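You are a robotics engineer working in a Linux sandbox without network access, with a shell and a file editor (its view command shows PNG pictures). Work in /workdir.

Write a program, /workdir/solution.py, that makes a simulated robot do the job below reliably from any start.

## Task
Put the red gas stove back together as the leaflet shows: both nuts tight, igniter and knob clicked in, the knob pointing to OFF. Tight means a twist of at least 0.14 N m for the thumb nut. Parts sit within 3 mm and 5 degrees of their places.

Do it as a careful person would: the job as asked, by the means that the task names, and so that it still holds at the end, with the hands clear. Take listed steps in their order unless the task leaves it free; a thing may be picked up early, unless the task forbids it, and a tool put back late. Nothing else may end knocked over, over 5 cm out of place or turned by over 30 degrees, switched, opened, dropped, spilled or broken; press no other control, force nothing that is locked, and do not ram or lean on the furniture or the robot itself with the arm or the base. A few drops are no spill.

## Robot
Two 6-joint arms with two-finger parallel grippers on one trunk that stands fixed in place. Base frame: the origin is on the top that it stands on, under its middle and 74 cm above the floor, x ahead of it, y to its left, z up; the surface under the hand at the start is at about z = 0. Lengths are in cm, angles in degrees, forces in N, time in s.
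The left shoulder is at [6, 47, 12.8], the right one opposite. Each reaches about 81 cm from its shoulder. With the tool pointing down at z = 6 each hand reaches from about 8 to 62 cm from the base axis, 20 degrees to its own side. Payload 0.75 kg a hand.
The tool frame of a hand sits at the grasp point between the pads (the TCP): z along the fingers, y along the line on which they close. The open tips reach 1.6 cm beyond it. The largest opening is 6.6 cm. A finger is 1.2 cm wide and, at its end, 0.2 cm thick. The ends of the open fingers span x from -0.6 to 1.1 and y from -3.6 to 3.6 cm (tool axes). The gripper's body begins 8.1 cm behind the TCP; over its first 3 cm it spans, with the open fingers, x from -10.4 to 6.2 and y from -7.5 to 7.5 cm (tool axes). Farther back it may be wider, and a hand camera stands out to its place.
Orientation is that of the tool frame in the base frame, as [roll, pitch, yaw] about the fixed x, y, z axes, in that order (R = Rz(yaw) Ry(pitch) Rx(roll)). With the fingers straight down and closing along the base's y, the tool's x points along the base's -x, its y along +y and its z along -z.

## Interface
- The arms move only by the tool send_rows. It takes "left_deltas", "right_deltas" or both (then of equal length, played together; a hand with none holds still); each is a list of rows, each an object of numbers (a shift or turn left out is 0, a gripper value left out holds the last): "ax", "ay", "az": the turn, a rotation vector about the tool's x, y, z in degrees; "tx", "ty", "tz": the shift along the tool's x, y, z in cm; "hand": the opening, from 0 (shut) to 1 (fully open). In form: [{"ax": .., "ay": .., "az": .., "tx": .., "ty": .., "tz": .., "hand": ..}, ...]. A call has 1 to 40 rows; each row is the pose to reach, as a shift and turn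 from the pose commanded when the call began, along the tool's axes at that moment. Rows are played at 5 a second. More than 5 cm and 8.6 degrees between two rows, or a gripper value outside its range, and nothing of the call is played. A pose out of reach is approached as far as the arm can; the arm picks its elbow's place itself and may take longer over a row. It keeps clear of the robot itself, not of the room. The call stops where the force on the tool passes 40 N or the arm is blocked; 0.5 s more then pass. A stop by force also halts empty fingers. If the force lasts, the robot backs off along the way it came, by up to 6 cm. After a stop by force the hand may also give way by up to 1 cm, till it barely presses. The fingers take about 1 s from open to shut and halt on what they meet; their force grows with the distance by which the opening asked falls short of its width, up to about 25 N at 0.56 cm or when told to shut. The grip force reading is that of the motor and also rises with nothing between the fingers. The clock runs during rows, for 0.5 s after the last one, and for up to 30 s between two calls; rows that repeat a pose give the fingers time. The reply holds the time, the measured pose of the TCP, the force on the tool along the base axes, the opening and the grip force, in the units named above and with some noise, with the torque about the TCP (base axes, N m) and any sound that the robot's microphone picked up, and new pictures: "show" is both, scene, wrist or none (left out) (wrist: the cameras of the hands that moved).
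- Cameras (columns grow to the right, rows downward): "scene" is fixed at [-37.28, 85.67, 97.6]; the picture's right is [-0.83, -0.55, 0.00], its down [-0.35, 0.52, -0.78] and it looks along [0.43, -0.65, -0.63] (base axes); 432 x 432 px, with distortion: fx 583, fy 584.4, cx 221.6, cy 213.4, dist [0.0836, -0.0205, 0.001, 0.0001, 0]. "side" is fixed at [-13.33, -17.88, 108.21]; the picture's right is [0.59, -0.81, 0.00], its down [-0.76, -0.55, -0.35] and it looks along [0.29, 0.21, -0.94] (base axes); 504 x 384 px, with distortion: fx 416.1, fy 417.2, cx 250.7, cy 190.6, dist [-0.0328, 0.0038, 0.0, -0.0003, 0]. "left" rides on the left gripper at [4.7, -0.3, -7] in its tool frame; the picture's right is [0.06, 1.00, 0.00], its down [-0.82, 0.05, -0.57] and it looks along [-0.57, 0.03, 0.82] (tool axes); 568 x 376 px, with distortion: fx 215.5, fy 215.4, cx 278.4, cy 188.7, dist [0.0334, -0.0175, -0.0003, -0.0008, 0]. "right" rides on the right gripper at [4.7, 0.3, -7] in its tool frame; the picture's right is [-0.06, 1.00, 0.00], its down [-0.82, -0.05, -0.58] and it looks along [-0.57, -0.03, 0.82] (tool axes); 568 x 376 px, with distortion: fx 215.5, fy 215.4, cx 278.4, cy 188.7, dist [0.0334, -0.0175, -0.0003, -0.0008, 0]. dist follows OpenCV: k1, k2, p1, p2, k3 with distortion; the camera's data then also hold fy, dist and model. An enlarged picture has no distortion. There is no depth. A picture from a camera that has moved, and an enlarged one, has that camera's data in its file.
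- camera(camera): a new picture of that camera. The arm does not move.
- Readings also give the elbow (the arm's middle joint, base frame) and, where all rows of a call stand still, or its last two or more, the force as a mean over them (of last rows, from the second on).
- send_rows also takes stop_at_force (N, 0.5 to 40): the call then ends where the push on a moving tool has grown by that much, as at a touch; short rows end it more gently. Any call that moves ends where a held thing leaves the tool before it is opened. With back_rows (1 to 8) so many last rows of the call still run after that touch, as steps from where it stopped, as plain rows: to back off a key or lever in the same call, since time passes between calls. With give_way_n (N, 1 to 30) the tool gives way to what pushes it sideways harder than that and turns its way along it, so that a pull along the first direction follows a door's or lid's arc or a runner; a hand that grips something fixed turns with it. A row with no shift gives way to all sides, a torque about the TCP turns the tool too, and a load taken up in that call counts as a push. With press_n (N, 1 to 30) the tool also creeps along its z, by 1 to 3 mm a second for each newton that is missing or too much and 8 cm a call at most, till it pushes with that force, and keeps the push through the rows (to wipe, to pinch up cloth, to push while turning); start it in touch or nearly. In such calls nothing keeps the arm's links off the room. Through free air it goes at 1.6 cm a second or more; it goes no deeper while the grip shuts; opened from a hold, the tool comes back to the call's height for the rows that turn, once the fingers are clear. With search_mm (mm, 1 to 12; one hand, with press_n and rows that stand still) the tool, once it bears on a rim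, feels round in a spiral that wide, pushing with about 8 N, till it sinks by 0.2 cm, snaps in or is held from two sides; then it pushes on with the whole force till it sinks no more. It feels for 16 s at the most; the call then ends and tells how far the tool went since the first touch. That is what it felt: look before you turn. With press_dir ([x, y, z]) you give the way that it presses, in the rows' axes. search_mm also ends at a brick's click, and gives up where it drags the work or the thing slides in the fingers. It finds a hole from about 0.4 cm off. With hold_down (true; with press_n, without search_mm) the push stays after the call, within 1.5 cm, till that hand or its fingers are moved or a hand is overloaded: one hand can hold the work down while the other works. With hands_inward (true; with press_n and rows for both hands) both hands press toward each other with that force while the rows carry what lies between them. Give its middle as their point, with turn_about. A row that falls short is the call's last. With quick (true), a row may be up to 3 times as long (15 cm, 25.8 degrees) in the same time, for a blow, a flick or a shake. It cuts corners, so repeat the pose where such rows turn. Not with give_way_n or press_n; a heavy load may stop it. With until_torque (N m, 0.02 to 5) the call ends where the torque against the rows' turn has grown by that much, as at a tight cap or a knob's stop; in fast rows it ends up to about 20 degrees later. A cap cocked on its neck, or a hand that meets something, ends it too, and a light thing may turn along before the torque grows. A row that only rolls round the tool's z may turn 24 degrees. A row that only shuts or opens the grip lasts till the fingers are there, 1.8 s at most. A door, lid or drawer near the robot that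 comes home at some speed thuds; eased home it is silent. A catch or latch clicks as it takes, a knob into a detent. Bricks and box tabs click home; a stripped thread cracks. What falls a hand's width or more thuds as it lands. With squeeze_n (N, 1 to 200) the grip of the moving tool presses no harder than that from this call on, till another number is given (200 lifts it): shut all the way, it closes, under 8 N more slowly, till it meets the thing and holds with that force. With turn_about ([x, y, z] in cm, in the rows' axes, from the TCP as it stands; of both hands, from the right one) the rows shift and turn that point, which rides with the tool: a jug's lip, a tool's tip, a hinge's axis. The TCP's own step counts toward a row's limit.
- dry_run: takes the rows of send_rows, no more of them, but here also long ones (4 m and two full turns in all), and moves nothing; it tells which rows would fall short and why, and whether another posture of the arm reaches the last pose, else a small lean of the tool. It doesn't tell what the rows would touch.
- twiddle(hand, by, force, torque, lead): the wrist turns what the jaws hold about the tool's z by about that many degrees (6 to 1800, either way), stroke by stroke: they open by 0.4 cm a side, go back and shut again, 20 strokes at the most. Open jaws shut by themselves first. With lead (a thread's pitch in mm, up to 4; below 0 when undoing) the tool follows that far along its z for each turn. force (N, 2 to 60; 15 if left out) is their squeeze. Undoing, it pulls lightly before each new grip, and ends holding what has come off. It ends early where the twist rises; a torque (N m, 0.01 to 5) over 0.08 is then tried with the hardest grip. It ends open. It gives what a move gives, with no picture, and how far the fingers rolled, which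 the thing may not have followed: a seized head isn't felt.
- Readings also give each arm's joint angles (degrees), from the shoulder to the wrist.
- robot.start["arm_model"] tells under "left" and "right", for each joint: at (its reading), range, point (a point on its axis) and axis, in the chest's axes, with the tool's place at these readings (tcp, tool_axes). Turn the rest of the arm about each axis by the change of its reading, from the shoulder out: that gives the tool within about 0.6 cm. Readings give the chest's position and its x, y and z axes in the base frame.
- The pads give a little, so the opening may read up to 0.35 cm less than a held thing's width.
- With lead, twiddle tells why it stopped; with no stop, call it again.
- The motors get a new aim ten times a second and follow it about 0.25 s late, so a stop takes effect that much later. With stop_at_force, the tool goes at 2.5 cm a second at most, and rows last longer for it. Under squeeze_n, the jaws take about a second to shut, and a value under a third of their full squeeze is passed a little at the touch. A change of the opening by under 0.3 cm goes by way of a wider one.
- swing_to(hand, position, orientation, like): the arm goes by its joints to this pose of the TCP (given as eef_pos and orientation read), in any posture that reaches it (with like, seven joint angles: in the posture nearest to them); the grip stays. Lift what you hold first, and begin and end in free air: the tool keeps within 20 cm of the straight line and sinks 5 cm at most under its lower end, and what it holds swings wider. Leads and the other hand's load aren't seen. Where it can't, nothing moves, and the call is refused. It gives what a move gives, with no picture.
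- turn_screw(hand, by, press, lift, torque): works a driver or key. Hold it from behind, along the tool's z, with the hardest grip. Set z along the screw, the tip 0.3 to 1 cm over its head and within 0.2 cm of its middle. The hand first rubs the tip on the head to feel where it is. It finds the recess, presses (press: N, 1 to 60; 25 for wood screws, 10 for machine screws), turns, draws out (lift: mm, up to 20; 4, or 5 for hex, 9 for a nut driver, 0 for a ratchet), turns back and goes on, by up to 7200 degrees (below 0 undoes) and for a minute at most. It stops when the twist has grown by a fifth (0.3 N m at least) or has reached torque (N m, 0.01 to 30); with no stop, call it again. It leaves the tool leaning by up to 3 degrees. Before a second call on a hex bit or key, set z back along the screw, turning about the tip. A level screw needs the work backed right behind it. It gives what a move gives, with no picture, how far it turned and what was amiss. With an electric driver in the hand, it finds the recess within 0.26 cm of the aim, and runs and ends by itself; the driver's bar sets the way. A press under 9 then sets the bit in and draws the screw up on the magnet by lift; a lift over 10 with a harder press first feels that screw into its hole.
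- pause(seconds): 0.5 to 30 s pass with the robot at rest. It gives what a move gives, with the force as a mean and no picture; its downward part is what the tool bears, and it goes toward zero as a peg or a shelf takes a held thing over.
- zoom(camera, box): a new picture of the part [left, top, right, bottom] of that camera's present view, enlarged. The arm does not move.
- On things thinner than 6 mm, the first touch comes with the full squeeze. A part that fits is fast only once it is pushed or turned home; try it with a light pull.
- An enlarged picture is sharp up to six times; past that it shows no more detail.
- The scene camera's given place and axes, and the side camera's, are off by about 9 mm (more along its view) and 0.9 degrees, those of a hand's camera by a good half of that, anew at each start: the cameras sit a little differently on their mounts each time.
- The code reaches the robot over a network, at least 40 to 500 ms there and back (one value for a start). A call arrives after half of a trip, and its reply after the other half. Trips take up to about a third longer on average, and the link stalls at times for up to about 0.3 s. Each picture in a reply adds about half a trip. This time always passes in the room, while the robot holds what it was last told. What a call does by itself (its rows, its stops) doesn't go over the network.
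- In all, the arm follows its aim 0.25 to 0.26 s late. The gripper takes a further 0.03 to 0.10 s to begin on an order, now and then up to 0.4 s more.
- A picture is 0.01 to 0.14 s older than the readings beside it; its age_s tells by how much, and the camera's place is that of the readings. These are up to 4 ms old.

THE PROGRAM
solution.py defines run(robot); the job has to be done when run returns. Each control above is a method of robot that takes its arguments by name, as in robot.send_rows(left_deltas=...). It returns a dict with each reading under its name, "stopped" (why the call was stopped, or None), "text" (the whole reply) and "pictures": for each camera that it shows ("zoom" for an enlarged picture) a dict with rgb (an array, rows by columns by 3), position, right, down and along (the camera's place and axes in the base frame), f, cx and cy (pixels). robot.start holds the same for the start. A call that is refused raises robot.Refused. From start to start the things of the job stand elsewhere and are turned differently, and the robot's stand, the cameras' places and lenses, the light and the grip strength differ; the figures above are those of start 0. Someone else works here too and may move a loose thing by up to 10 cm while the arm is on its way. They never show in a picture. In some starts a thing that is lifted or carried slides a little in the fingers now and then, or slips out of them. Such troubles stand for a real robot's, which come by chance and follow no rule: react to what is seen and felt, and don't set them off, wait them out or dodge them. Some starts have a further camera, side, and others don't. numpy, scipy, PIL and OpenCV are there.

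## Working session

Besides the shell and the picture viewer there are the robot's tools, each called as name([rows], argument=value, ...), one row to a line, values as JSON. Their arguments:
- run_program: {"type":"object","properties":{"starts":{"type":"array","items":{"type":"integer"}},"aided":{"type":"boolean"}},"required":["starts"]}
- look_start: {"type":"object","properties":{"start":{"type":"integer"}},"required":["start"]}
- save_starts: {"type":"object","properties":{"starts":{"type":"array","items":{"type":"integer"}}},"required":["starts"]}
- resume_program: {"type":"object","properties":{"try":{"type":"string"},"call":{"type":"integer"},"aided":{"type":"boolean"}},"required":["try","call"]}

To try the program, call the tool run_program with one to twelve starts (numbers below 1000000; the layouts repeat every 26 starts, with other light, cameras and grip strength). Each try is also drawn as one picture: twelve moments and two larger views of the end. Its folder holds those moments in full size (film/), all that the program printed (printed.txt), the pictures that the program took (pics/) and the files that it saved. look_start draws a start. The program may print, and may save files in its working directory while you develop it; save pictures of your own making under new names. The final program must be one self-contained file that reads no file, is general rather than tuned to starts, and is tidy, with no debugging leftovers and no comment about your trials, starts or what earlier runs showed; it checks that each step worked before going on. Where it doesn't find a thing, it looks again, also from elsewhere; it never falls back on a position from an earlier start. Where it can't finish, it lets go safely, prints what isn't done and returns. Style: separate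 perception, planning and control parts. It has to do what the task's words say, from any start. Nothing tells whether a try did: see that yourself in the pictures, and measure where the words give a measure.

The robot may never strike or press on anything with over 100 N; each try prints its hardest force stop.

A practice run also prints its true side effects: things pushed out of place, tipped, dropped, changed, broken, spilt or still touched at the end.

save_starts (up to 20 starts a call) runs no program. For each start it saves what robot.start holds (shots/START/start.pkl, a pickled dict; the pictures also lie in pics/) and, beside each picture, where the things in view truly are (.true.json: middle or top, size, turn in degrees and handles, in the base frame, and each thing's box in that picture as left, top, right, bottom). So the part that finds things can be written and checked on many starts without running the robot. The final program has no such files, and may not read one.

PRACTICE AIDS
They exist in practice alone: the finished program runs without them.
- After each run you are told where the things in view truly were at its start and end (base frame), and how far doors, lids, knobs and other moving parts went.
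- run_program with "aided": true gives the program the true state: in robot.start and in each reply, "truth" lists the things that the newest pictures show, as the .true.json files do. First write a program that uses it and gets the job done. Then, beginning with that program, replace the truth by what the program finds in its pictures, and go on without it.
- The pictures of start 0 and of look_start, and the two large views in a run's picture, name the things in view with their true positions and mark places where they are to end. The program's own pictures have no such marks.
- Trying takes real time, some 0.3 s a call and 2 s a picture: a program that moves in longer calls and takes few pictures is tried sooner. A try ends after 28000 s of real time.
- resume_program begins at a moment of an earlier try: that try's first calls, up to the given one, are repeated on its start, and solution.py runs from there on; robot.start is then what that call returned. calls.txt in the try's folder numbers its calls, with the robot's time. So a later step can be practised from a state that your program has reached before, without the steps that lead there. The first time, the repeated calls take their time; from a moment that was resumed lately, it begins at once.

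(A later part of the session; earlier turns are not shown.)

```bash
cd /workdir && cat src/20_models.py src/30_edges.py
```

```text
# ======================================================================================
# Models of the hand, the stove and its parts; each part's origin is under its middle
# ======================================================================================

FULL_OPENING = 6.6
TIPS = np.array([0.3, 0.0, 1.6])  # between the fingers' ends, in the tool's frame
PAD = np.array([0.3, 0.0, 1.1])   # where things are held


def finger_section(opening, side, z, x, y):
    return [(TIPS[0] + a, side * (opening / 2 + b), z) for a in x for b in y]


def finger_solids(opening):
    """Both fingers in the tool's frame."""
    solids = []
    for side in (-1, 1):
        end = finger_section(opening, side, TIPS[2], (-0.5, 0.5), (0.0, 0.17))
        middle = finger_section(opening, side, -2.5, (-1.93, 1.29), (0.39, 1.94))
        root = (finger_section(opening, side, -4.3, (-2.6, 1.65), (0.55, 2.7))
                + finger_section(opening, side, -5.4, (-3.0, 2.6), (0.6, 2.8))
                + finger_section(opening, side, -8.0, (-3.0, 2.6), (0.6, 2.8)))
        solids += [Block(end + middle, 'finger'), Block(middle + root, 'finger', traced=False)]
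    return solids


def grid(x, y, z, step):
    """Points that fill a box."""
    return np.array(list(itertools.product(*(np.linspace(a, b, int((b - a) / step) + 2) for a, b in (x, y, z)))))


@lru_cache
def finger_points(opening):
    """Points on the fingers, in the tool's frame."""
    points = []
    for z in np.r_[np.linspace(TIPS[2], -2.5, 11), np.linspace(-3.4, -8, 6)]:
        back, front, inner, outer = (np.interp(-z, (-TIPS[2], 2.5, 4.3, 5.4), row) for row in (
            (-0.5, -1.93, -2.6, -3.0), (0.5, 1.29, 1.65, 2.6), (0.0, 0.39, 0.55, 0.6), (0.17, 1.94, 2.7, 2.8)))
        for side in (-1, 1):
            points += finger_section(opening, side, z, np.linspace(back, front, 5), (inner, outer))
    return np.array(points)


HAND_POINTS = np.concatenate([grid((-10.4, 6.2), (-3.5, 3.5), (-12, -8.1), 2.5), grid((3.2, 6.2), (-2, 2), (-7, -6), 2),
                              grid((-3.5, 3.5), (-7.5, 7.5), (-12, -8.1), 2.5), grid((-3, 3), (-3, 3), (-22, -14), 3)])


def robot_solids(shoulders):
    """The pole in the middle and the arms' stands."""
    solids = [Lathe([(0, 0), (5.3, 0), (5.3, 5), (4, 12), (3, 60), (0, 60)], 'finger')]
    for x, y, _ in shoulders:
        solids += [Lathe([(0, 0), (10.8, 0), (10.8, 1.2), (6.5, 1.2), (6.5, 16), (0, 16)], 'finger', (x, y)),
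                   box((x - 21, x), (y - 5.5, y + 5.5), (0, 6), 'finger')]
    return solids


def hole(radius, z, at=(0, 0)):
    return Lathe([(radius, z + 0.01), (0, z + 0.01)], 'unknown', at=at)


# The stove's origin is under the burner, x points to the gas canister and -y to the word OFF.
FOOT, FLOOR, BRACKET, SOCKET_TOP, LEDGE, RIM, SHAFT_TOP = 1.51, 1.79, 2.59, 3.91, 5.95, 6.55, 7.7
STUDS = (0.0, -5.8), (0.0, 5.8)
SOCKET, SHAFT = (4.0, 0.0), (14.87, -7.25)
STUD_TOP = 3.53


def case_solids():
    well, walls = 9.45, (FOOT, RIM)
    arch = [(14.8 + 4.7 * np.cos(a), 4.27 + 4.23 * np.sin(a)) for a in np.linspace(0, np.pi, 17)]
    solids = [box((-well, well), (-well, well), (FOOT, FLOOR), 'floor'),
              box((-1.58, 1.58), (-7.6, 7.6), (BRACKET - 0.2, BRACKET), 'steel'),
              box((10.12, 19.54), (-11.3, -4.51), (FOOT, RIM - 0.03), 'black', bevel=0.2),
              slab([(10.1, FOOT), (19.5, FOOT), *arch], (-4.34, 11.27), 'red', traced=False),
              Lathe([(0.75, FLOOR), (0.75, SOCKET_TOP), (0.345, SOCKET_TOP), (0.345, 2.5), (0, 2.5)], 'black', SOCKET),
              Lathe([(0.39, BRACKET), (0.39, 3.15), (0.27, 3.45), (0, 3.45)], 'brass'),
              Lathe([(0.29, RIM), (0.29, SHAFT_TOP - 0.15), (0.2, SHAFT_TOP), (0, SHAFT_TOP)], 'brass', SHAFT)]
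    for side, stud in zip((-1, 1), STUDS):
        solids += [box((-10.12, 10.12), (side * well, side * 11.3), walls, 'red', bevel=0.1),
                   box((side * well, side * 10.12), (-well, well), walls, 'red', bevel=0.1),
                   Lathe([(0.285, BRACKET), (0.285, STUD_TOP - 0.15), (0.2, STUD_TOP), (0, STUD_TOP)], 'steel', stud),
                   *(box((end * 7.04, end * well), (side * 7.04, side * well), (LEDGE - 0.1, LEDGE), 'steel')
                     for end in (-1, 1))]
    return solids


def body_solids():
    return [box((-1.39, 1.39), (-7.2, 7.2), (0, 0.26), 'cast'), *(hole(0.39, 0.26, stud) for stud in STUDS),
            Lathe([(1.33, 0.26), (1.33, 3.72), (2.8, 3.72), (2.8, 4.8), (2.27, 4.8), (2.27, 4.04),
                   (0.9, 4.04), (0.9, 0.4), (0, 0.4)], 'cast')]


SLOTS = [turn(z=45 + 90 * n) @ shift(10.02) @ turn(z=180) for n in range(4)]
PLATE_TOP, SLOT_TOP = 0.25, 1.47


def plate_solids():
    solids = [box((-9.25, 9.25), (-9.25, 9.25), (0, PLATE_TOP), 'steel', bore=5.3),
              Lathe([(5.19, 0), (5.5, 0), (5.5, PLATE_TOP), (5.5, 2.0), (5.19, 2.0), (5.19, 0)], 'steel')]
    for slot in SLOTS:
        solids += [box((-1.43, 1.43), (-0.5, 0.5), (PLATE_TOP, SLOT_TOP), 'steel', slot),
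                   box((-1.24, 1.24), (-0.29, 0.29), (SLOT_TOP, SLOT_TOP + 0.01), 'unknown', slot)]
    return solids


def ring_solids():
    return [Lathe([(1.62, 0), (2.2, 0), (2.2, 0.6), (2.75, 0.6), (2.9, 1.7), (1.62, 1.7), (1.62, 0)], 'brass')]


def cap_solids():
    """Its glossy side mirrors what is round it."""
    return [Lathe([(0, 0), (1.55, 0), (1.55, 0.7), (2.8, 0.7), (2.8, 1.39)], 'unknown'),
            Lathe([(2.8, 1.39), (2.68, 1.51), (0, 1.6)], 'black')]


def knob_solids():
    """The pointer lies along +x."""
    mark = (-0.157, 0.157)
    return [rod(1.8, (0, 1.22), 'black'), box((-1.73, 1.73), (-0.58, 0.58), (0.9, 2.84), 'black', bevel=0.3),
            box((0.2, 1.48), mark, (2.84, 2.85), 'white'), box((1.73, 1.74), mark, (1.22, 2.5), 'white')]


def nut_solids():
    return [Lathe([(0.33, 0), (0.73, 0), (0.73, 0.35), (1.06, 0.6), (1.06, 1.52), (0.33, 1.6), (0.33, 0)], 'brass'),
            hole(0.33, 1.6), Lathe([(0, -0.01), (0.33, -0.01)], 'unknown')]


def knurled_solids():
    """The nut with its thirty teeth, as an enlarged picture shows it."""
    teeth = [(*radius * rotation((angle + end) * UP)[:2, 0], z) for end in (0, 180) for z in (0.53, 1.53)
             for radius, angle in ((1.015, -6), (1.107, 0), (1.015, 6))]
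    return [*(Block(apply(turn(z=angle), teeth), 'unknown') for angle in range(0, 180, 12)),
            rod(0.73, (0, 0.53), 'brass'), Lathe([(0.9, 1.53), (0.4, 1.6), (0, 1.6)], 'brass', traced=False),
            *nut_solids()[1:]]


def igniter_solids():
    return [Lathe([(0, 0), (0.3, 0), (0.3, 1.05), (0, 1.05)], 'unknown', traced=False),
            Lathe([(0, 1.05), (0.6, 1.05), (0.6, 3.78), (0.4, 4.2), (0, 4.2)], 'white'), rod(0.11, (4.2, 5.5), 'cast')]


def prong_solids():
    """The origin is under the tab and the long arm lies along +x."""
    sides = (-0.15, 0.15)
    return [slab([(-1.1, 0), (1.1, 0), (1.1, 1.9), (-1.1, 1.9)], sides, 'black'),
            slab([(-1.1, 1.83), (1.1, 1.83), (2.0, 3.24), (2.0, 4.3), (-2.0, 4.3), (-2.0, 3.01)], sides, 'black'),
            slab([(1.99, 3.24), (6.0, 3.74), (6.0, 4.3), (1.99, 4.3)], sides, 'black')]


HOLDER_DEPTH = 1.07
IGNITER_IN_BOARD = shift(z=0.8)
PRONGS_IN_RACK = [shift(y=y, z=1.2) for y in (-6, -2, 2, 6)]


def board_solids():
    """The origin is under the igniter's holder."""
    return [box((-14.5, 2.5), (-2.2, 2.2), (0, 0.55), 'wood'), rod(1.1, (0.55, 1.86), 'wood')]


def rack_solids():
    return [box((-2.5, 4.5), (-8, 8), (0, 1.12), 'wood'),
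            *(box((-1.63, 1.63), (-0.68, 0.68), (-0.08, 1.15), 'wood', seat) for seat in PRONGS_IN_RACK)]


def leaflet_solids():
    """The origin is at the middle of its foot; it leans toward +x."""
    return [slab([(0, 0), (0.4, 0), (13.6, 26.3), (13.2, 26.5)], (-21, 21), 'white')]


@dataclass
class Grip:
    """A way to hold a thing."""

    tool: np.ndarray    # in the thing's frame
    pad: np.ndarray     # the point of the tool that is at the thing
    width: float        # between the pads when they hold it
    gape: float         # opening of the fingers round it
    short: float = 0.0  # how far above its seat the thing has to be let go


def grips(point, width, gape, headings=(0, 180), leans=range(-40, 41, 8), pad=PAD):
    """The grips across a point of a thing, with the hand at these headings and leans."""
    return [Grip(hand_pose(point, azimuth, lean) @ pose(np.negative(pad)), np.array(pad), width, gape)
            for azimuth in headings for lean in leans]


def tab_grips():
    """The grips on a prong that lies flat: the corners of the leaning fingers pinch the edges of its tab."""
    found = []
    for side, lean in itertools.product((-1, 1), (-50, -45, -40, 40, 45, 50)):
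        tips = (0, side * (0.5 * np.cos(np.radians(lean)) - 0.08), 1.15)
        found.append(Grip(hand_pose(tips, -90 * side * np.sign(lean), lean) @ pose(-TIPS), TIPS, 2.12, 3.0, 0.5))
    return found


@dataclass(eq=False)
class Kind:
    """A kind of thing, the ways to hold it and the ways in which it rests on the table."""

    name: str
    solids: list
    period: float = 360.0  # the turn after which it looks the same; 0 for a round thing
    grips: list = ()
    stands: bool = True    # whether it stays upright on the table
    lying: tuple = ()      # its poses when it has fallen over
    slack: float = 0.0     # from what tilt it drops back into such a pose
    ledge: tuple = ()      # height and paint of a level face on which small things may rest

    def __post_init__(self):
        self.skin = np.concatenate([solid.skin(1.0) for solid in self.solids])
        self.middle = (self.skin.min(0) + self.skin.max(0)) / 2
        self.size = 2 * np.linalg.norm(self.skin - self.middle, axis=1).max()
        self.turns = [turn(z=angle) for angle in np.arange(0, 360, self.period or 15)]


CASE = Kind('stove', case_solids(), ledge=(FLOOR, 'floor'))
LEAFLET = Kind('leaflet', leaflet_solids())
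BOARD = Kind('parts board', board_solids(), ledge=(0.55, 'wood'))
RACK = Kind('prong rack', rack_solids(), ledge=(1.12, 'wood'))
IGNITER = Kind('igniter', igniter_solids(), 0, grips((0, 0, 2.35), 1.1, 3.2, (0,), range(-64, 65, 8), (0.3, 0, 1.35)),
               stands=False, lying=(shift(x=-2.6, z=0.6) @ turn(y=90),))
BODY = Kind('burner body', body_solids(), 180, grips((0, 0, 4.1), 5.56, FULL_OPENING, range(0, 180, 15)),
            ledge=(0.26, 'cast'))
NUT = Kind('thumb nut', nut_solids(), 0, grips((0, 0, 1.0), 2.08, 3.4, (0,), range(-176, 181, 8), (0, 0, 1.1)),
           lying=(shift(x=-0.8, z=1.06) @ turn(y=90),), slack=20)
NUT_RESTS = [np.eye(4), turn(y=180),  # upright, on its head, on its side, and tipped onto its collar
             *(turn(z=yaw) @ turn(y=tilt) for tilt in (90, 56) for yaw in range(0, 360, 15))]
KNURL = np.array([0.0, 0.0, 1.0])  # the middle of the nut's rim
KNURLED = knurled_solids()
PLATE = Kind('drip plate', plate_solids(), 90,
             [grip for angle in range(-30, 31, 15)
              for grip in grips(rotation(angle * UP) @ (5.35, 0, 1.15), 0.26, 2.2, (angle + 90, angle - 90))],
             ledge=(PLATE_TOP, 'steel'))
RING = Kind('flame ring', ring_solids(), 0, grips((0, 0, 1.15), 5.7, FULL_OPENING, (0,)))
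CAP = Kind('burner cap', cap_solids(), 0, grips((0, 0, 1.05), 5.48, FULL_OPENING, (0,)))
PRONG = Kind('pan prong', prong_solids(), 360, grips((0.3, 0, 2.8), 0.2, 2.0) + tab_grips(), stands=False,
             lying=tuple(shift(-2, side * 2.15, 0.15) @ turn(x=side * 90) for side in (-1, 1)))
KNOB = Kind('stove knob', knob_solids(), 360, grips((0, 0, 2.0), 1.05, 3.0))


class Thing:
    """A thing and its pose, given in the frame of what holds it: another thing, a hand or, if None, the table."""

    def __init__(self, kind, local, holder=None, home=None):
        self.kind, self.local, self.holder = kind, local, holder
        self.home = home  # the seat in which it last rested well
        self.grip = None  # how it is or was last held

    @property
    def frame(self):
        return self.local if self.holder is None else self.holder.frame @ self.local

    @property
    def middle(self):
        return apply(self.frame, self.kind.middle)

    @property
    def skin(self):
        return apply(self.frame, self.kind.skin)

    @property
    def root(self):
        """The thing at the bottom of the stack."""
        return self.holder.root if isinstance(self.holder, Thing) else self

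    def put(self, frame, holder=None):
        self.local = from_vector(to_vector(frame if holder is None else inverse(holder.frame) @ frame))
        self.holder = holder

    def rides_on(self, other):
        return self.holder is other or (isinstance(self.holder, Thing) and self.holder.rides_on(other))


@dataclass
class Seat:
    """A place for a thing, in the frame of its holder."""

    holder: Thing
    local: np.ndarray
    depth: float = 0.0          # how far the thing sinks after it first meets the holder
    peck: tuple = (0.09, 0.09)  # how far beside the seat to aim when it does not sink
    play: float = 5.5           # how far it may be askew there
    thread: float = 0.0         # how far it is then screwed down
    clicks: bool = False

    @property
    def frame(self):
        return self.local if self.holder is None else self.holder.frame @ self.local


class Scene:
    """What is known to be on the table."""

    def __init__(self, shoulders):
        self.robot = (robot_solids(shoulders), np.eye(4))
        self.things = []

    def all(self, kind):
        return [thing for thing in self.things if thing.kind is kind]

    def one(self, kind):
        return next(iter(self.all(kind)), None)

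    def bodies(self, *left_out):
        return [(thing.kind.solids, thing.frame) for thing in self.things if thing not in left_out]

    def obstacles(self, *left_out):
        return [*self.bodies(*left_out), self.robot]
# ======================================================================================
# Perception: fitting a solid's edges to pictures
# ======================================================================================

class View:
    """A picture, the pose of its camera (x right, y down, z along), the fingers in it and the table's tone."""

    def __init__(self, picture, frame=None, fingers=(), table=None):
        self.fingers, self.table, self.shares = list(fingers), table, None
        self.rgb = np.ascontiguousarray(picture['rgb'])
        self.smooth = cv2.GaussianBlur(self.rgb.astype(np.float32), (0, 0), 0.6)
        self.size = np.array(self.rgb.shape[1::-1])
        self.focal = np.array([picture['f'], picture.get('fy', picture['f'])], float)
        self.enlarged = self.focal[0] > 450
        self.centre = np.array([picture['cx'], picture['cy']], float)
        self.lens = np.asarray(picture.get('dist', np.zeros(5)), float)
        left, _, right = np.linalg.svd(np.c_[picture['right'], picture['down'], picture['along']])
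        self.read_frame = pose(picture['position'], left @ right)
        self.frame = self.read_frame if frame is None else frame

    def carry(self, change):
        """Moves the camera and the fingers along with the things that they show."""
        self.frame, self.fingers = change @ self.frame, [(solids, change @ tool) for solids, tool in self.fingers]

    def distort(self, flat):
        k1, k2, p1, p2, k3 = self.lens
        x, y = flat[..., 0], flat[..., 1]
        square = np.minimum(x * x + y * y, 3.0)
        gain = 1 + square * (k1 + square * (k2 + square * k3))
        return np.stack([x * gain + 2 * p1 * x * y + p2 * (square + 2 * x * x),
                         y * gain + 2 * p2 * x * y + p1 * (square + 2 * y * y)], -1)

    def project(self, points):
        local = apply(inverse(self.frame), points)
        flat = np.where(local[..., 2:] > 0.5, local[..., :2] / np.maximum(local[..., 2:], 0.5), 99.0)
        return self.distort(flat) * self.focal + self.centre

    def rays(self, pixels):
        wanted = (np.asarray(pixels, float) - self.centre) / self.focal
        flat = wanted.copy()
        for _ in range(6):
            flat += wanted - self.distort(flat)
        return unit(np.concatenate([flat, np.ones_like(flat[..., :1])], -1)) @ self.frame[:3, :3].T

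    def on_plane(self, pixels, height):
        """Where the rays through these pixels meet the level plane at that height."""
        rays, eye = self.rays(pixels), self.frame[:3, 3]
        return eye + rays * ((height - eye[2]) / np.minimum(rays[..., 2:], -1e-3))

    def holds(self, pixels, margin=0.0):
        return ((pixels >= margin) & (pixels <= self.size - 1 - margin)).all(-1)

    def colours(self, pixels):
        """Colours at a two-dimensional array of pixels."""
        return cv2.remap(self.smooth, pixels.astype(np.float32), None, cv2.INTER_CUBIC,
                         borderMode=cv2.BORDER_REPLICATE)


def tone(colours):
    """Brightness and two hues on a logarithmic scale, so that differences ignore exposure."""
    red, green, blue = np.moveaxis(np.log(np.maximum(colours, 0) + 20.0), -1, 0)
    return np.stack([(red + green + blue) / 3, red - green, green - blue], -1)


class Trace:
    """The visible edges of one body in one view, with the colour step expected across each."""

    def __init__(self, view, solids, frame, others, spacing=5.0):
        self.view = view
        eye = view.frame[:3, 3]
        local_eye = apply(inverse(frame), eye)
        scale = np.median([distance(solid.centre, local_eye) for solid in solids]) / view.focal[0]
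        self.step = spacing * scale
        pieces = [piece for solid in solids if solid.traced for piece in solid.outline(local_eye, self.step)]
        sharp, tangents, points = (np.concatenate(column) for column in zip(*pieces))
        index = np.flatnonzero(view.holds(view.project(apply(frame, sharp)), 4))
        world = apply(frame, sharp[index])
        pixels = view.project(world)
        along = unit(view.project(world + 0.01 * tangents[index] @ frame[:3, :3].T) - pixels)
        across = np.c_[-along[:, 1], along[:, 0]]
        rays = np.concatenate([unit(world - eye), view.rays(pixels + 1.3 * across),
                               view.rays(pixels - 1.3 * across)])
        depth, paint, normal, owner = (np.split(column, 3) for column in
                                       cast_rays([(solids, frame), *view.fingers, *others], eye, rays))
        keep = depth[0] > np.linalg.norm(world - eye, axis=1) - 0.06
        keep &= (owner[1] == 0) | (owner[2] == 0)
        keep &= (paint[1] != paint[2]) | (np.abs(normal[1] - normal[2])[:, 2] > 0.4)
        keep &= ~(np.isin(paint[1], DARK) & np.isin(paint[2], DARK))
        sides = [tone(PAINT_COLOURS[paint[n]] * (0.5 + 0.5 * np.clip(normal[n][:, 2:], 0, 1))) for n in (1, 2)]
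        self.index = index[keep]
        self.points, self.tangents = points[self.index], tangents[self.index]
        self.expected = (sides[0] - sides[1])[keep]
        unknown = PAINT_NAMES.index('unknown')
        self.open_minded = ((paint[1] == unknown) | (paint[2] == unknown))[keep]

    def search(self, frame, reach):
        """Looks across each edge for colour steps, and rates how well each fits the expected one."""
        world = apply(frame, self.points)
        self.anchor = self.view.project(world)
        along = unit(self.view.project(world + 0.01 * self.tangents @ frame[:3, :3].T) - self.anchor)
        self.across = np.c_[-along[:, 1], along[:, 0]]
        offsets = np.arange(-reach - 2.5, reach + 2.6, 0.5)
        line = self.anchor[:, None] + offsets[:, None] * self.across[:, None]
        profile = sum(self.view.colours(line + side * along[:, None]) for side in (-1.2, 0, 1.2)) / 3
        slope = np.linalg.norm(profile[:, 2:] - profile[:, :-2], axis=2)[:, 2:-2]
        before, peak, after = slope[:, :-2], slope[:, 1:-1], slope[:, 2:]
        tones = tone(profile)
        step = tones[:, 8:] - tones[:, :-8]
        expected = self.expected[:, None]
        share = (step[..., 1:] * expected[..., 1:]).sum(2) / ((expected[..., 1:] ** 2).sum(2) + 1e-3)
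        hue_error = np.linalg.norm(step[..., 1:] - np.clip(share, 0.45, 1.8)[..., None] * expected[..., 1:], axis=2)
        hue_error /= 0.2 + 0.25 * np.linalg.norm(expected[..., 1:], axis=2) + 0.15 * np.abs(step[..., 0])
        light = step[..., 0] * np.sign(expected[..., 0])
        light_error = np.maximum(0.6 * np.abs(expected[..., 0]) - 0.2 - light, 0) / 0.35
        likeness = np.where(self.open_minded[:, None], 0.7, np.exp(-hue_error ** 2 - light_error ** 2))
        strength = np.tanh(np.linalg.norm(step, axis=2) / 0.35) * np.tanh(np.maximum(peak - 2.5, 0) / 12)
        is_peak = (peak >= before) & (peak > after) & self.view.holds(line[:, 4:-4], 2)
        self.merit = np.where(is_peak, likeness * strength, 0)
        self.offsets = offsets[4:-4] + 0.25 * (before - after) / np.minimum(before - 2 * peak + after, -1e-6)

    def position(self, frame):
        return ((self.view.project(apply(frame, self.points)) - self.anchor) * self.across).sum(1)

    def match(self, frame, width):
        """For each point the offset to the likeliest step near it, and that step's weight."""
        gaps = self.offsets - self.position(frame)[:, None]
        weights = self.merit / (1 + (gaps / width) ** 2) ** 2
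        rows, best = np.arange(len(gaps)), weights.argmax(1)
        return np.where(weights[rows, best] > 0, gaps[rows, best], 0), weights[rows, best]


@dataclass
class Fit:
    frame: np.ndarray
    support: float
    points: int
    information: np.ndarray
    traces: list = field(default_factory=list)


def fit_pose(views, solids, start, spread, others=(), reach=8.0, pivot=np.eye(4)):
    """Moves a body from start till its edges lie on those in the views.

    spread is the doubt about start: shifts along and turns about the axes of the body's pivot frame.
    Support is the share of its visible edges that the pictures bear out.
    """
    prior = np.diag(1 / np.asarray(spread, float) ** 2)
    back = inverse(pivot)

    def placed(vector):
        return start @ pivot @ from_vector(vector) @ back

    state, information, traces = np.zeros(6), prior, []
    stages = [reach / 2 ** n for n in range(8) if reach / 2 ** n > 3.5] + [3.0, 2.0]
    for stage in stages:
        traces = [Trace(view, solids, placed(state), others) for view in views]
        traces = [trace for trace in traces if len(trace.points) > 3]
        if not traces:
            return Fit(start, 0.0, 0, prior)
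        slopes = []
        for trace in traces:
            trace.search(placed(state), np.ceil(stage))
            slopes.append(np.stack([trace.position(placed(state + 0.01 * axis)) / 0.01 for axis in np.eye(6)], 1))
        slopes = np.concatenate(slopes)
        for width in np.geomspace(stage, max(stage / 3, 0.8), 5):
            gaps, weights = map(np.concatenate, zip(*(trace.match(placed(state), width) for trace in traces)))
            weighted = slopes.T * weights
            information = weighted @ slopes + prior
            state = state + np.linalg.solve(information, weighted @ gaps - prior @ state)
    found = np.concatenate([trace.match(placed(state), 1.5)[1] for trace in traces]) > 0.15
    return Fit(placed(state), float(found.mean()), len(found), information, traces)
```

```bash
cd /workdir && cat src/35_find.py src/40_calibration.py src/45_sight.py
```

```text
# ======================================================================================
# Perception: finding things by their colours
# ======================================================================================

# For each paint its tone less the table's, and how far that varies.
TONES = {
    'table': ((-0.1, 0.0, 0.0), (0.5, 0.07, 0.07)), 'red': ((-0.85, 1.3, 0.4), (0.6, 0.3, 0.25)),
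    'steel': ((0.0, 0.23, 0.19), (0.4, 0.08, 0.09)), 'cast': ((-0.4, 0.21, 0.17), (0.45, 0.08, 0.09)),
    'floor': ((-0.95, 0.44, 0.43), (0.35, 0.17, 0.15)), 'black': ((-1.25, 0.25, 0.23), (0.42, 0.15, 0.2)),
    'wood': ((-0.4, 0.46, 0.77), (0.4, 0.09, 0.2)), 'white': ((0.1, 0.23, 0.17), (0.5, 0.15, 0.1)),
}


def table_tone(pictures):
    """The tone of the table top: the bluest wide surface in these pictures."""
    tones = np.concatenate([tone(picture['rgb'][:180:4, ::4].astype(float)).reshape(-1, 3) for picture in pictures])
    blueness = -tones[:, 1:].sum(1)
    return np.median(tones[np.abs(blueness - np.percentile(blueness, 88)) < 0.05], axis=0)


def paint_shares(view, pixels):
    """How well each paint matches at these pixels, from 0 to 1."""
    column, row = np.moveaxis(np.clip(np.rint(pixels), 0, view.size - 1).astype(int), -1, 0)
    tones = tone(view.smooth[row, column]) - view.table
    shares = np.full((*tones.shape[:-1], len(PAINTS)), 0.5, np.float32)
    for name, (mean, spread) in TONES.items():
        likeness = 1.6 * np.exp(-0.5 * (((tones - mean) / spread) ** 2).sum(-1))
        shares[..., PAINT_NAMES.index(name)] = np.minimum(likeness, 1)
    yellowness = tones[..., 2] - 1.2 * np.maximum(tones[..., 1], 0.3)
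    shares[..., BRASS] = np.clip((yellowness - 0.25) / 0.3, 0, 1)
    return shares


def pixel_grid(low, high, step):
    return np.stack(np.meshgrid(*(np.arange(a, b, step) for a, b in zip(low, high))), -1)


class Chart:
    """What paint the views show over a level grid, at any height, where nothing known is in the way."""

    def __init__(self, views, known, middle, half, step):
        self.step, self.layers, self.sources = step, {}, []
        self.cells = pixel_grid(np.subtract(middle, half), np.add(middle, half), step)
        for view in views:
            pixels = pixel_grid((1.5, 1.5), view.size + 2, 4)
            depth, _, _, owner = cast_rays([*view.fingers, *known], view.frame[:3, 3], view.rays(pixels).reshape(-1, 3))
            hidden = np.where(owner >= 0, depth, np.inf).reshape(pixels.shape[:2]).astype(np.float32)
            if view.shares is None:
                view.shares = paint_shares(view, pixel_grid((0, 0), view.size, 1))
            self.sources.append((view, view.shares, cv2.erode(hidden, np.ones((3, 3)))))

    def layer(self, height):
        if height not in self.layers:
            points = np.dstack([self.cells, np.full(self.cells.shape[:2], height)])
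            total = np.full((*points.shape[:2], 1), 1e-12, np.float32)
            sums = total * np.r_[0.6, np.full(len(PAINTS) - 1, 0.15)].astype(np.float32)
            for view, shares, hidden in self.sources:
                pixels = view.project(points)
                seen = np.nonzero(view.holds(pixels, 1))
                column, row = np.rint(pixels[seen]).astype(int).T
                span = np.linalg.norm(points[seen] - view.frame[:3, 3], axis=1)
                free = hidden[row // 4, column // 4] > span + 3
                weight = (free * ((view.frame[2, 3] - height) / span ** 3) ** 2)[:, None]
                total[seen] += weight
                sums[seen] += weight * shares[row, column]
            self.layers[height] = np.ascontiguousarray(np.moveaxis(sums / total, 2, 0))
        return self.layers[height]

    def mean(self, points, paints):
        """For each cell, how well these points match their paints when their origin lies on it."""
        rows, columns = self.cells.shape[:2]
        total = np.zeros((rows, columns), np.float32)
        for (x, y), z, paint in zip(np.rint(points[:, :2] / self.step).astype(int), points[:, 2], paints):
            if abs(x) < columns and abs(y) < rows:
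                part = self.layer(float(np.rint(z / 0.8) * 0.8))[paint]
                total[max(-y, 0):rows - max(y, 0), max(-x, 0):columns - max(x, 0)] += (
                    part[max(y, 0):rows + min(y, 0), max(x, 0):columns + min(x, 0)])
        return total / len(points)

    def candidates(self, solids, rest, yaws, period, count, grounds=('table',)):
        """The poses at which a body that rests like this, with these paints round it, matches best."""
        skin = apply(rest, np.concatenate([solid.skin(1.0) for solid in solids]))
        low, high = skin.min(0)[:2], skin.max(0)[:2]
        step = np.sqrt(np.prod(high - low)) / 11
        gap = 0.6 + 0.25 * min(np.ptp(skin[:, 2]), 6)
        flat = pixel_grid(low - gap - 2 * step, high + gap + 2 * step, step)
        ground, eye = np.c_[flat.reshape(-1, 2), np.full(flat.size // 2, skin[:, 2].min())], 1e4 * UP
        rays = unit(ground - eye)
        depth, paint, _, owner = cast_rays([(solids, rest)], eye, rays)
        tops = eye + depth[:, None] * rays
        inside = np.flatnonzero((owner == 0) & (tops[:, 2] < 10))
        away = step * cv2.distanceTransform((owner < 0).reshape(flat.shape[:2]).astype(np.uint8), cv2.DIST_L2, 5)
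        outside = np.flatnonzero((away > gap) & (away < gap + 1.5 * step))
        outside = outside[::len(outside) // 40 + 1]

        def score(spin):
            setting = sum(self.mean(apply(spin, ground[outside]), np.full(len(outside), PAINT_NAMES.index(name)))
                          for name in grounds)
            return self.mean(apply(spin, tops[inside]), paint[inside]) * np.minimum(setting, 1) ** 2

        scores, found = np.array([score(turn(z=yaw)) for yaw in yaws]), []
        for _ in range(count):
            best = np.unravel_index(scores.argmax(), scores.shape)
            place = self.cells[best[1:]]
            found.append(shift(*place) @ turn(z=yaws[best[0]]) @ rest)
            near = np.linalg.norm(self.cells - place, axis=2) < max(4 * step, 2.0)
            alike = np.abs(wrap(np.subtract(yaws, yaws[best[0]]), period or 360)) < 35
            scores[alike[:, None, None] & near] = 0
        return found


def coverage(view, solids, frame, others):
    """How many pixels a body covers in a view, and how well they match its paints."""
    corners = view.project(apply(frame, np.concatenate([solid.skin(3.0) for solid in solids])))
    low, high = np.clip([corners.min(0), corners.max(0)], 0, view.size - 1)
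    if (high - low).min() < 2:
        return 0.0, 0.0
    step = max(np.sqrt(np.prod(high - low)) / 30, 1)
    pixels = pixel_grid(low, high, step).reshape(-1, 2)
    _, paint, _, owner = cast_rays([(solids, frame), *view.fingers, *others], view.frame[:3, 3], view.rays(pixels))
    own = np.flatnonzero(owner == 0)
    if len(own) < 4:
        return 0.0, 0.0
    return len(own) * step ** 2, float(paint_shares(view, pixels[own])[np.arange(len(own)), paint[own]].mean())


def verify(views, solids, start, known, reach=6.0):
    """Fits a body that lies on the table in the two views that show most of it; rates it from 0 to 1."""
    views = sorted(views, key=lambda view: -coverage(view, solids, start, known)[0])[:2]
    lying = pose(axes=start[:3, :3].T)
    fit = fit_pose(views, solids, start, (1, 1, 0.1, 0.3, 0.3, 10), known, reach, pivot=lying)
    areas, shares = np.array([coverage(view, solids, fit.frame, known) for view in views]).T
    return fit.support * (areas @ shares) / (areas.sum() + 20), fit.frame


def brass_spot(view, point, radius):
    """The middle of the brass that shows round a point, in pixels."""
    middle, span = view.project(point), radius * view.focal[0] / distance(view.frame[:3, 3], point)
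    pixels = pixel_grid((0, 0), view.size, 4)
    brass = paint_shares(view, pixels)[..., BRASS] + 1e-6
    for reach in (1.6, 1.2, 1.0, 1.0):
        near = np.linalg.norm(pixels - middle, axis=2) < reach * span
        middle = np.average(pixels[near], 0, brass[near]) if near.any() else middle
    return middle


def nut_likeness(view, place):
    """For each way in which a nut may rest, how well its outline and its hole match the brass at this place."""
    def disc(width):
        return cv2.getStructuringElement(cv2.MORPH_ELLIPSE, (width, width))

    eye, middle = view.frame[:3, 3], view.project(place)
    span = 2.3 * view.focal[0] / distance(eye, place)
    pixels = pixel_grid(middle - span, middle + span, span / 30)
    inside, rays = view.holds(pixels), view.rays(pixels).reshape(-1, 3)
    brass = inside * cv2.morphologyEx(paint_shares(view, pixels)[..., BRASS], cv2.MORPH_CLOSE, disc(15))
    light = cv2.GaussianBlur(tone(view.colours(pixels))[..., 0], (0, 0), 1.2)
    dark = cv2.morphologyEx(light, cv2.MORPH_BLACKHAT, disc(13)) * cv2.erode(brass, disc(5))
    likeness = []
    for rest in NUT_RESTS:
        _, paint, _, owner = cast_rays([(NUT.solids, pose(place - apply(rest, KNURL)) @ rest)], eye, rays)
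        paint = np.where(owner == 0, paint, 0).reshape(inside.shape)
        offset = np.subtract(center_of_mass(brass + 1e-9), center_of_mass((paint > 0) * inside + 1e-9))
        paint = np.roll(paint, np.rint(offset).astype(int), (0, 1)) * inside
        common = np.minimum(paint > 0, brass).sum() + 3 * (dark[(paint > 0) & (paint != BRASS)] - 0.2).sum()
        likeness.append(common / (np.maximum(paint > 0, brass).sum() + 1))
    return np.array(likeness)


# ======================================================================================
# Perception: calibrating an arm and its camera
# ======================================================================================

def best_fit(views, solids, starts, spread, others=(), reach=8.0, enough=0.75, **options):
    """The best of the fits from several starts; the first that is good enough ends the search."""
    best = None
    for start in starts:
        fit = fit_pose(views, solids, start, spread, others, reach, **options)
        if best is None or fit.support * np.sqrt(fit.points) > best.support * np.sqrt(best.points):
            best = fit
        if best.support >= enough:
            break
    return best


def around(frame, step):
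    """The frame itself, then eight frames beside it."""
    moves = sorted(itertools.product((0, -step, step), repeat=2), key=np.linalg.norm)
    return [shift(*move) @ frame for move in moves]


def find_fingers(pictures, mount, opening):
    """The camera's pose in the tool's frame, from the fingers' outline in pictures taken at several places."""
    tool = shift(z=50) @ turn(x=180)
    brightest = np.max([picture['rgb'] for picture in pictures], axis=0)
    view = View(dict(pictures[0], rgb=brightest), tool @ mount)
    fit = best_fit([view], finger_solids(opening), around(tool, 0.6), (0.5, 0.5, 0.5, 0.5, 0.5, 0.5),
                   reach=12, enough=1.0)
    return inverse(fit.frame) @ view.frame, fit


def spot_stove(view, guess):
    """Fits the empty stove in a view whose camera may be some degrees off."""
    spread = (2, 2, 2, 4, 4, 4)
    fit = best_fit([view], CASE.solids, around(guess, 1.2), spread, reach=16, enough=0.6)
    if fit.support < 0.55:
        chart = Chart([view], [], guess[:2, 3], (32, 32), 1.0)
        for place in chart.candidates(CASE.solids, np.eye(4), list(range(0, 360, 10)), 360, 3):
            rival = best_fit([view], CASE.solids, around(place, 1.2), spread, reach=16, enough=0.6)
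            fit = max(fit, rival, key=lambda entry: entry.support)
    return fit


def whitener(information, floor):
    """Turns a pose's error into independent errors of unit size."""
    covariance = np.linalg.inv(information) + np.diag(np.repeat(floor, 3) ** 2.0)
    return np.linalg.cholesky(np.linalg.inv(covariance)).T


def calibrate(chain, mount, finger_fit, sightings, stove):
    """Joint offsets, camera mount and stove pose that best explain (joints, stove in camera, fit) sightings."""
    doubt = np.r_[0.5, 0.5, 0.5, 1.5, 1.5, 1.5, np.full(6, np.inf), np.inf, np.inf, 0.1, 0.05, 0.05, np.inf]
    finger_weight = whitener(finger_fit.information, (0.03, 0.05))
    weights = [whitener(fit.information, (0.05, 0.12)) for _, _, fit in sightings]

    def errors(state):
        camera = inverse(from_vector(state[6:12])) @ mount
        placed = stove @ from_vector(state[12:])
        seen = [weight @ to_vector(inverse(chain.forward(joints + state[:6]) @ camera @ sight) @ placed)
                for (joints, sight, _), weight in zip(sightings, weights)]
        return np.concatenate([state / doubt, finger_weight @ state[6:12], *seen])

    state = least_squares(errors, np.zeros(18), loss='soft_l1', f_scale=2.0).x
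    return state[:6], inverse(from_vector(state[6:12])) @ mount, stove @ from_vector(state[12:])


# ======================================================================================
# Perception: keeping the scene up to date
# ======================================================================================

TABLE_TOP = (28, 0), (44, 72)  # middle and half size of where things may be


class Sight:
    """Finds things in views and keeps their poses in step with what the views show."""

    def __init__(self, scene):
        self.scene = scene
        self.refuted = []  # (kind, pose) of what a closer look did not bear out

    def whole(self, thing):
        """The solids of a thing with all that rides on it, and the other bodies."""
        riders = [other for other in self.scene.things if other.rides_on(thing)]
        solids = thing.kind.solids + [solid.moved(inverse(thing.frame) @ rider.frame)
                                      for rider in riders for solid in rider.kind.solids]
        return solids, self.scene.obstacles(thing, *riders)

    def levels(self, views, thing, middle, half):
        """Yields (chart, height, paints) for the table and, for a thing that may tumble, the ledges on it."""
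        yield Chart(views, self.whole(thing)[1], middle, half, 1.0 if thing.kind.size > 30 else 0.5), 0.0, ['table']
        for owner in self.scene.things if thing.kind.lying else ():
            reach = owner.kind.size / 2
            if owner.kind.ledge and (np.abs(owner.middle[:2] - middle) < np.add(half, reach)).all():
                family = [other for other in self.scene.things if other.root is owner.root]
                chart = Chart(views, self.scene.obstacles(thing, *family), owner.middle[:2], (reach, reach), 0.5)
                height, paint = owner.kind.ledge
                yield chart, owner.frame[2, 3] + height, ['floor' if owner.root.kind is CASE else 'table', paint]

    def yaws(self, thing, period):
        """The turns worth trying: the leaflet faces the robot, and the stove, once found, is not turned round."""
        if thing.kind is LEAFLET:
            return -10, 0, 10
        if thing.kind is CASE and thing in self.scene.things:
            return yaw_of(thing.frame) + np.arange(-40, 41, 10)
        return np.arange(0, period or 1, 10 if thing.kind.size > 5 else 30)

    def rivals(self, views, thing, middle, half):
        """(quality, pose) of the likeliest places of a thing on this part of the table, the best first."""
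        kind, (solids, others), found = thing.kind, self.whole(thing), []
        rests = [np.eye(4)] if kind.stands else kind.lying
        for (chart, height, paints), rest in itertools.product(self.levels(views, thing, middle, half), rests):
            period = kind.period if kind.stands else 360
            for place in chart.candidates(solids, raised(rest, height), self.yaws(thing, period), period, 4, paints):
                if self.credit(kind, place, others):
                    quality, frame = verify(views, solids, place, others, 16 if kind.size > 30 else 6)
                    frame = slid(place, raised(frame, place[2, 3] - frame[2, 3]))
                    allowance = (1.5 if kind is NUT else 1.0) * (0.9 if height else 1.0)
                    found.append((quality * allowance * self.credit(kind, frame, others), frame))
        return sorted(found, key=itemgetter(0), reverse=True)

    def credit(self, kind, frame, others):
        """How credible a place is: not in the air or in something else, and hardly where the thing was missed."""
        middle, foot = apply(frame, kind.middle), apply(frame, kind.skin)[:, 2].min()
        room = min(0.6, 0.8 * (middle[2] - foot))
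        if kind.size < 30 and (least_gap(middle[None], others, room) < room
                               or least_gap(np.array([[*middle[:2], foot - 0.1]]), others, 0.1) > 0):
            return 0.0
        return 0.5 ** self.misses(kind, middle)

    def misses(self, kind, middle):
        return sum(other is kind and distance(apply(place, kind.middle), middle) < 1.5 for other, place in self.refuted)

    def search(self, views, thing, middle=TABLE_TOP[0], half=TABLE_TOP[1], least=0.28):
        """Looks for a thing on the table; tells whether it is there."""
        for quality, frame in self.rivals(views, thing, middle, half)[:1]:
            if quality >= least:
                thing.put(frame)
                return True
        return False

    def relocate(self, views, thing, middle, half):
        """Looks for a thing in its holder and on the table; gives what is still missing, it or its holder, or None."""
        missing = thing.root
        if (thing is not missing or missing.kind is CASE) and self.track_root(views[-1], missing):
            if thing is missing or self.track_astray(views[-2:], thing):
                return None
            missing = thing
        return None if self.search(views, missing, middle, np.full(2, half + missing.kind.size), 0.33) else missing

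    def fit(self, views, thing, pivot, spread, moves=(np.eye(4),), reach=10.0):
        """Fits a thing from these changes of its pose; they and the spread are given along the axes of the pivot."""
        solids, others = self.whole(thing)
        start = thing.frame
        starts = [pivot @ move @ inverse(pivot) @ start for move in moves]
        if thing.kind is NUT and all(view.enlarged for view in views):
            solids, starts = KNURLED, [frame @ turn(z=angle) for frame in starts for angle in (0, 4, 8)]
        fit = best_fit(views, solids, starts, spread, others, reach, pivot=inverse(start) @ pivot)
        if not thing.kind.period:
            fit.frame = fit.frame @ turn(z=-rotation_vector(inverse(start) @ fit.frame)[2])
        return fit

    def track(self, view, thing, across, height, tilt, yaw, least=0.4, step=0.0, reach=10.0):
        """Moves a resting thing to where the view shows it, given these doubts; tells whether it is there."""
        moves, pivot = around(np.eye(4), step)[:9 if step else 1], pose(apply(thing.frame, thing.kind.middle * UP))
        fit = self.fit([view], thing, pivot, (across, across, height, tilt, tilt, yaw), moves, reach)
        if fit.support < least or fit.points < 12:
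            return False
        thing.put(fit.frame if thing.kind is CASE else slid(thing.frame, fit.frame), thing.holder)
        return True

    def track_root(self, view, thing):
        """Corrects the pose of a thing that is on the table; tells whether it is there.

        A round thing needs less support than one with straight edges, and so does one that keeps turning up there.
        """
        if thing.kind is not CASE:
            least = (0.5 if thing.kind.period else 0.36) * 0.8 ** min(self.misses(thing.kind, thing.middle), 2)
            return self.track(view, thing, 0.6, 0.15, 0.3, 8, step=0.6, least=least)
        before = thing.local
        thing.put(levelled(before))
        found = self.track(view, thing, 0.4, 0.2, 0.5, 1, reach=12, step=0.5, least=0.45)
        if not found:
            thing.put(before)
        return found

    def track_rider(self, view, thing):
        """Corrects the pose of a thing that rests on another; tells whether it is there."""
        return self.track(view, thing, 0.1, 0.1, 0.3, 2, reach=4)

    def track_astray(self, views, thing):
        """Looks for a thing that may have come to rest beside or askew in its seat; tells whether it is there."""
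        moves = [raised(move, height) for height in (0.2, 1.0) for move in around(np.eye(4), 0.7)]
        if thing.kind is PRONG:
            moves += [shift(z=1) @ turn(y=pitch) for pitch in (-20, 20, 45)]
        pivot = thing.frame @ shift(z=thing.kind.middle[2])
        fit = self.fit(views, thing, pivot, (0.5, 0.5, 0.4, 8, 8, 8), moves, views[-1].focal[0] / 25)
        if fit.support < 0.5 or fit.points < 12:
            return False
        thing.put(fit.frame, thing.holder)
        return True

    def track_held(self, view, thing):
        """Corrects the pose of a thing in the hand, where it can slide and turn between the pads.

        A prong lies flat between them and is seen edge on, which shows too little for a wide search.
        """
        pivot = thing.holder.frame @ pose(thing.grip.pad)
        spread = (0.08, 0.02, 0.06, 0.2, 1.5, 0.5) if thing.kind is PRONG else (0.1, 0.06, 0.1, 1.0, 2.0, 2.0)
        fit = self.fit([view], thing, pivot, spread)
        for step, pitch, reach in ((0.3, 8, 16), (0.6, 15, 30)):
            if fit.support < 0.5 and thing.kind is not PRONG:
                moves = [shift(x * step, 0, z * step) for x in (0, -1, 1) for z in (0, 1.4, -1)]
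                wide = self.fit([view], thing, pivot, (step, 0.06, step, 1.5, pitch, 2.0), moves, reach)
                fit = wide if wide.support > fit.support + 0.08 else fit
        if fit.support >= 0.3:
            thing.put(fit.frame, thing.holder)
        return fit.support >= 0.3

    def misfit(self, views, thing):
        """How far, across the lines of sight, and by how many degrees a resting thing is seen to be from its pose."""
        reach = max(view.focal[0] for view in views) / 40 + 4
        fit = self.fit(views, thing, pose(thing.middle), (0.25, 0.25, 0.25, 3, 3, 3), reach=reach)
        if fit.support < 0.4:
            return np.inf, np.inf
        sightlines = unit([thing.middle - view.frame[:3, 3] for view in views])
        offsets = np.cross(apply(fit.frame, thing.kind.middle) - thing.middle, sightlines)
        return np.linalg.norm(offsets, axis=1).max(), angle_between(fit.frame, thing.frame)

    def read_pointer(self, view, knob):
        """Turns the knob's pose by half a turn if its white mark is at the other end."""
        marks = [[(end * x, 0, 2.84) for x in np.linspace(0.5, 1.3, 9)] for end in (1, -1)]
        ahead, behind = view.colours(view.project(apply(knob.frame, marks))).mean((1, 2))
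        if behind > ahead:
            knob.local = knob.local @ turn(z=180)

    def read_nut(self, top, side, nut):
        """Finds out where and how a loose nut rests, from enlarged views; tells whether it is there."""
        rays = [view.rays(brass_spot(view, nut.middle, 1.6)) for view in (top, side)]
        place = crossing([view.frame[:3, 3] for view in (top, side)], rays)
        likeness, rated = nut_likeness(top, place) + nut_likeness(side, place), []
        for number in (0, 1, 2 + likeness[2:].argmax()):
            start = pose(place - apply(NUT_RESTS[number], KNURL)) @ NUT_RESTS[number]
            fit = fit_pose([top, side], NUT.solids, start, (0.3, 0.3, 0.3, 6, 6, 6), self.scene.obstacles(nut),
                           top.focal[0] / 40, inverse(start) @ pose(place))
            rated.append((fit.support + likeness[number], slid(start, fit.frame)))
        quality, frame = max(rated, key=itemgetter(0))
        if quality > 1.55:
            nut.put(frame)
        return quality > 1.55
```

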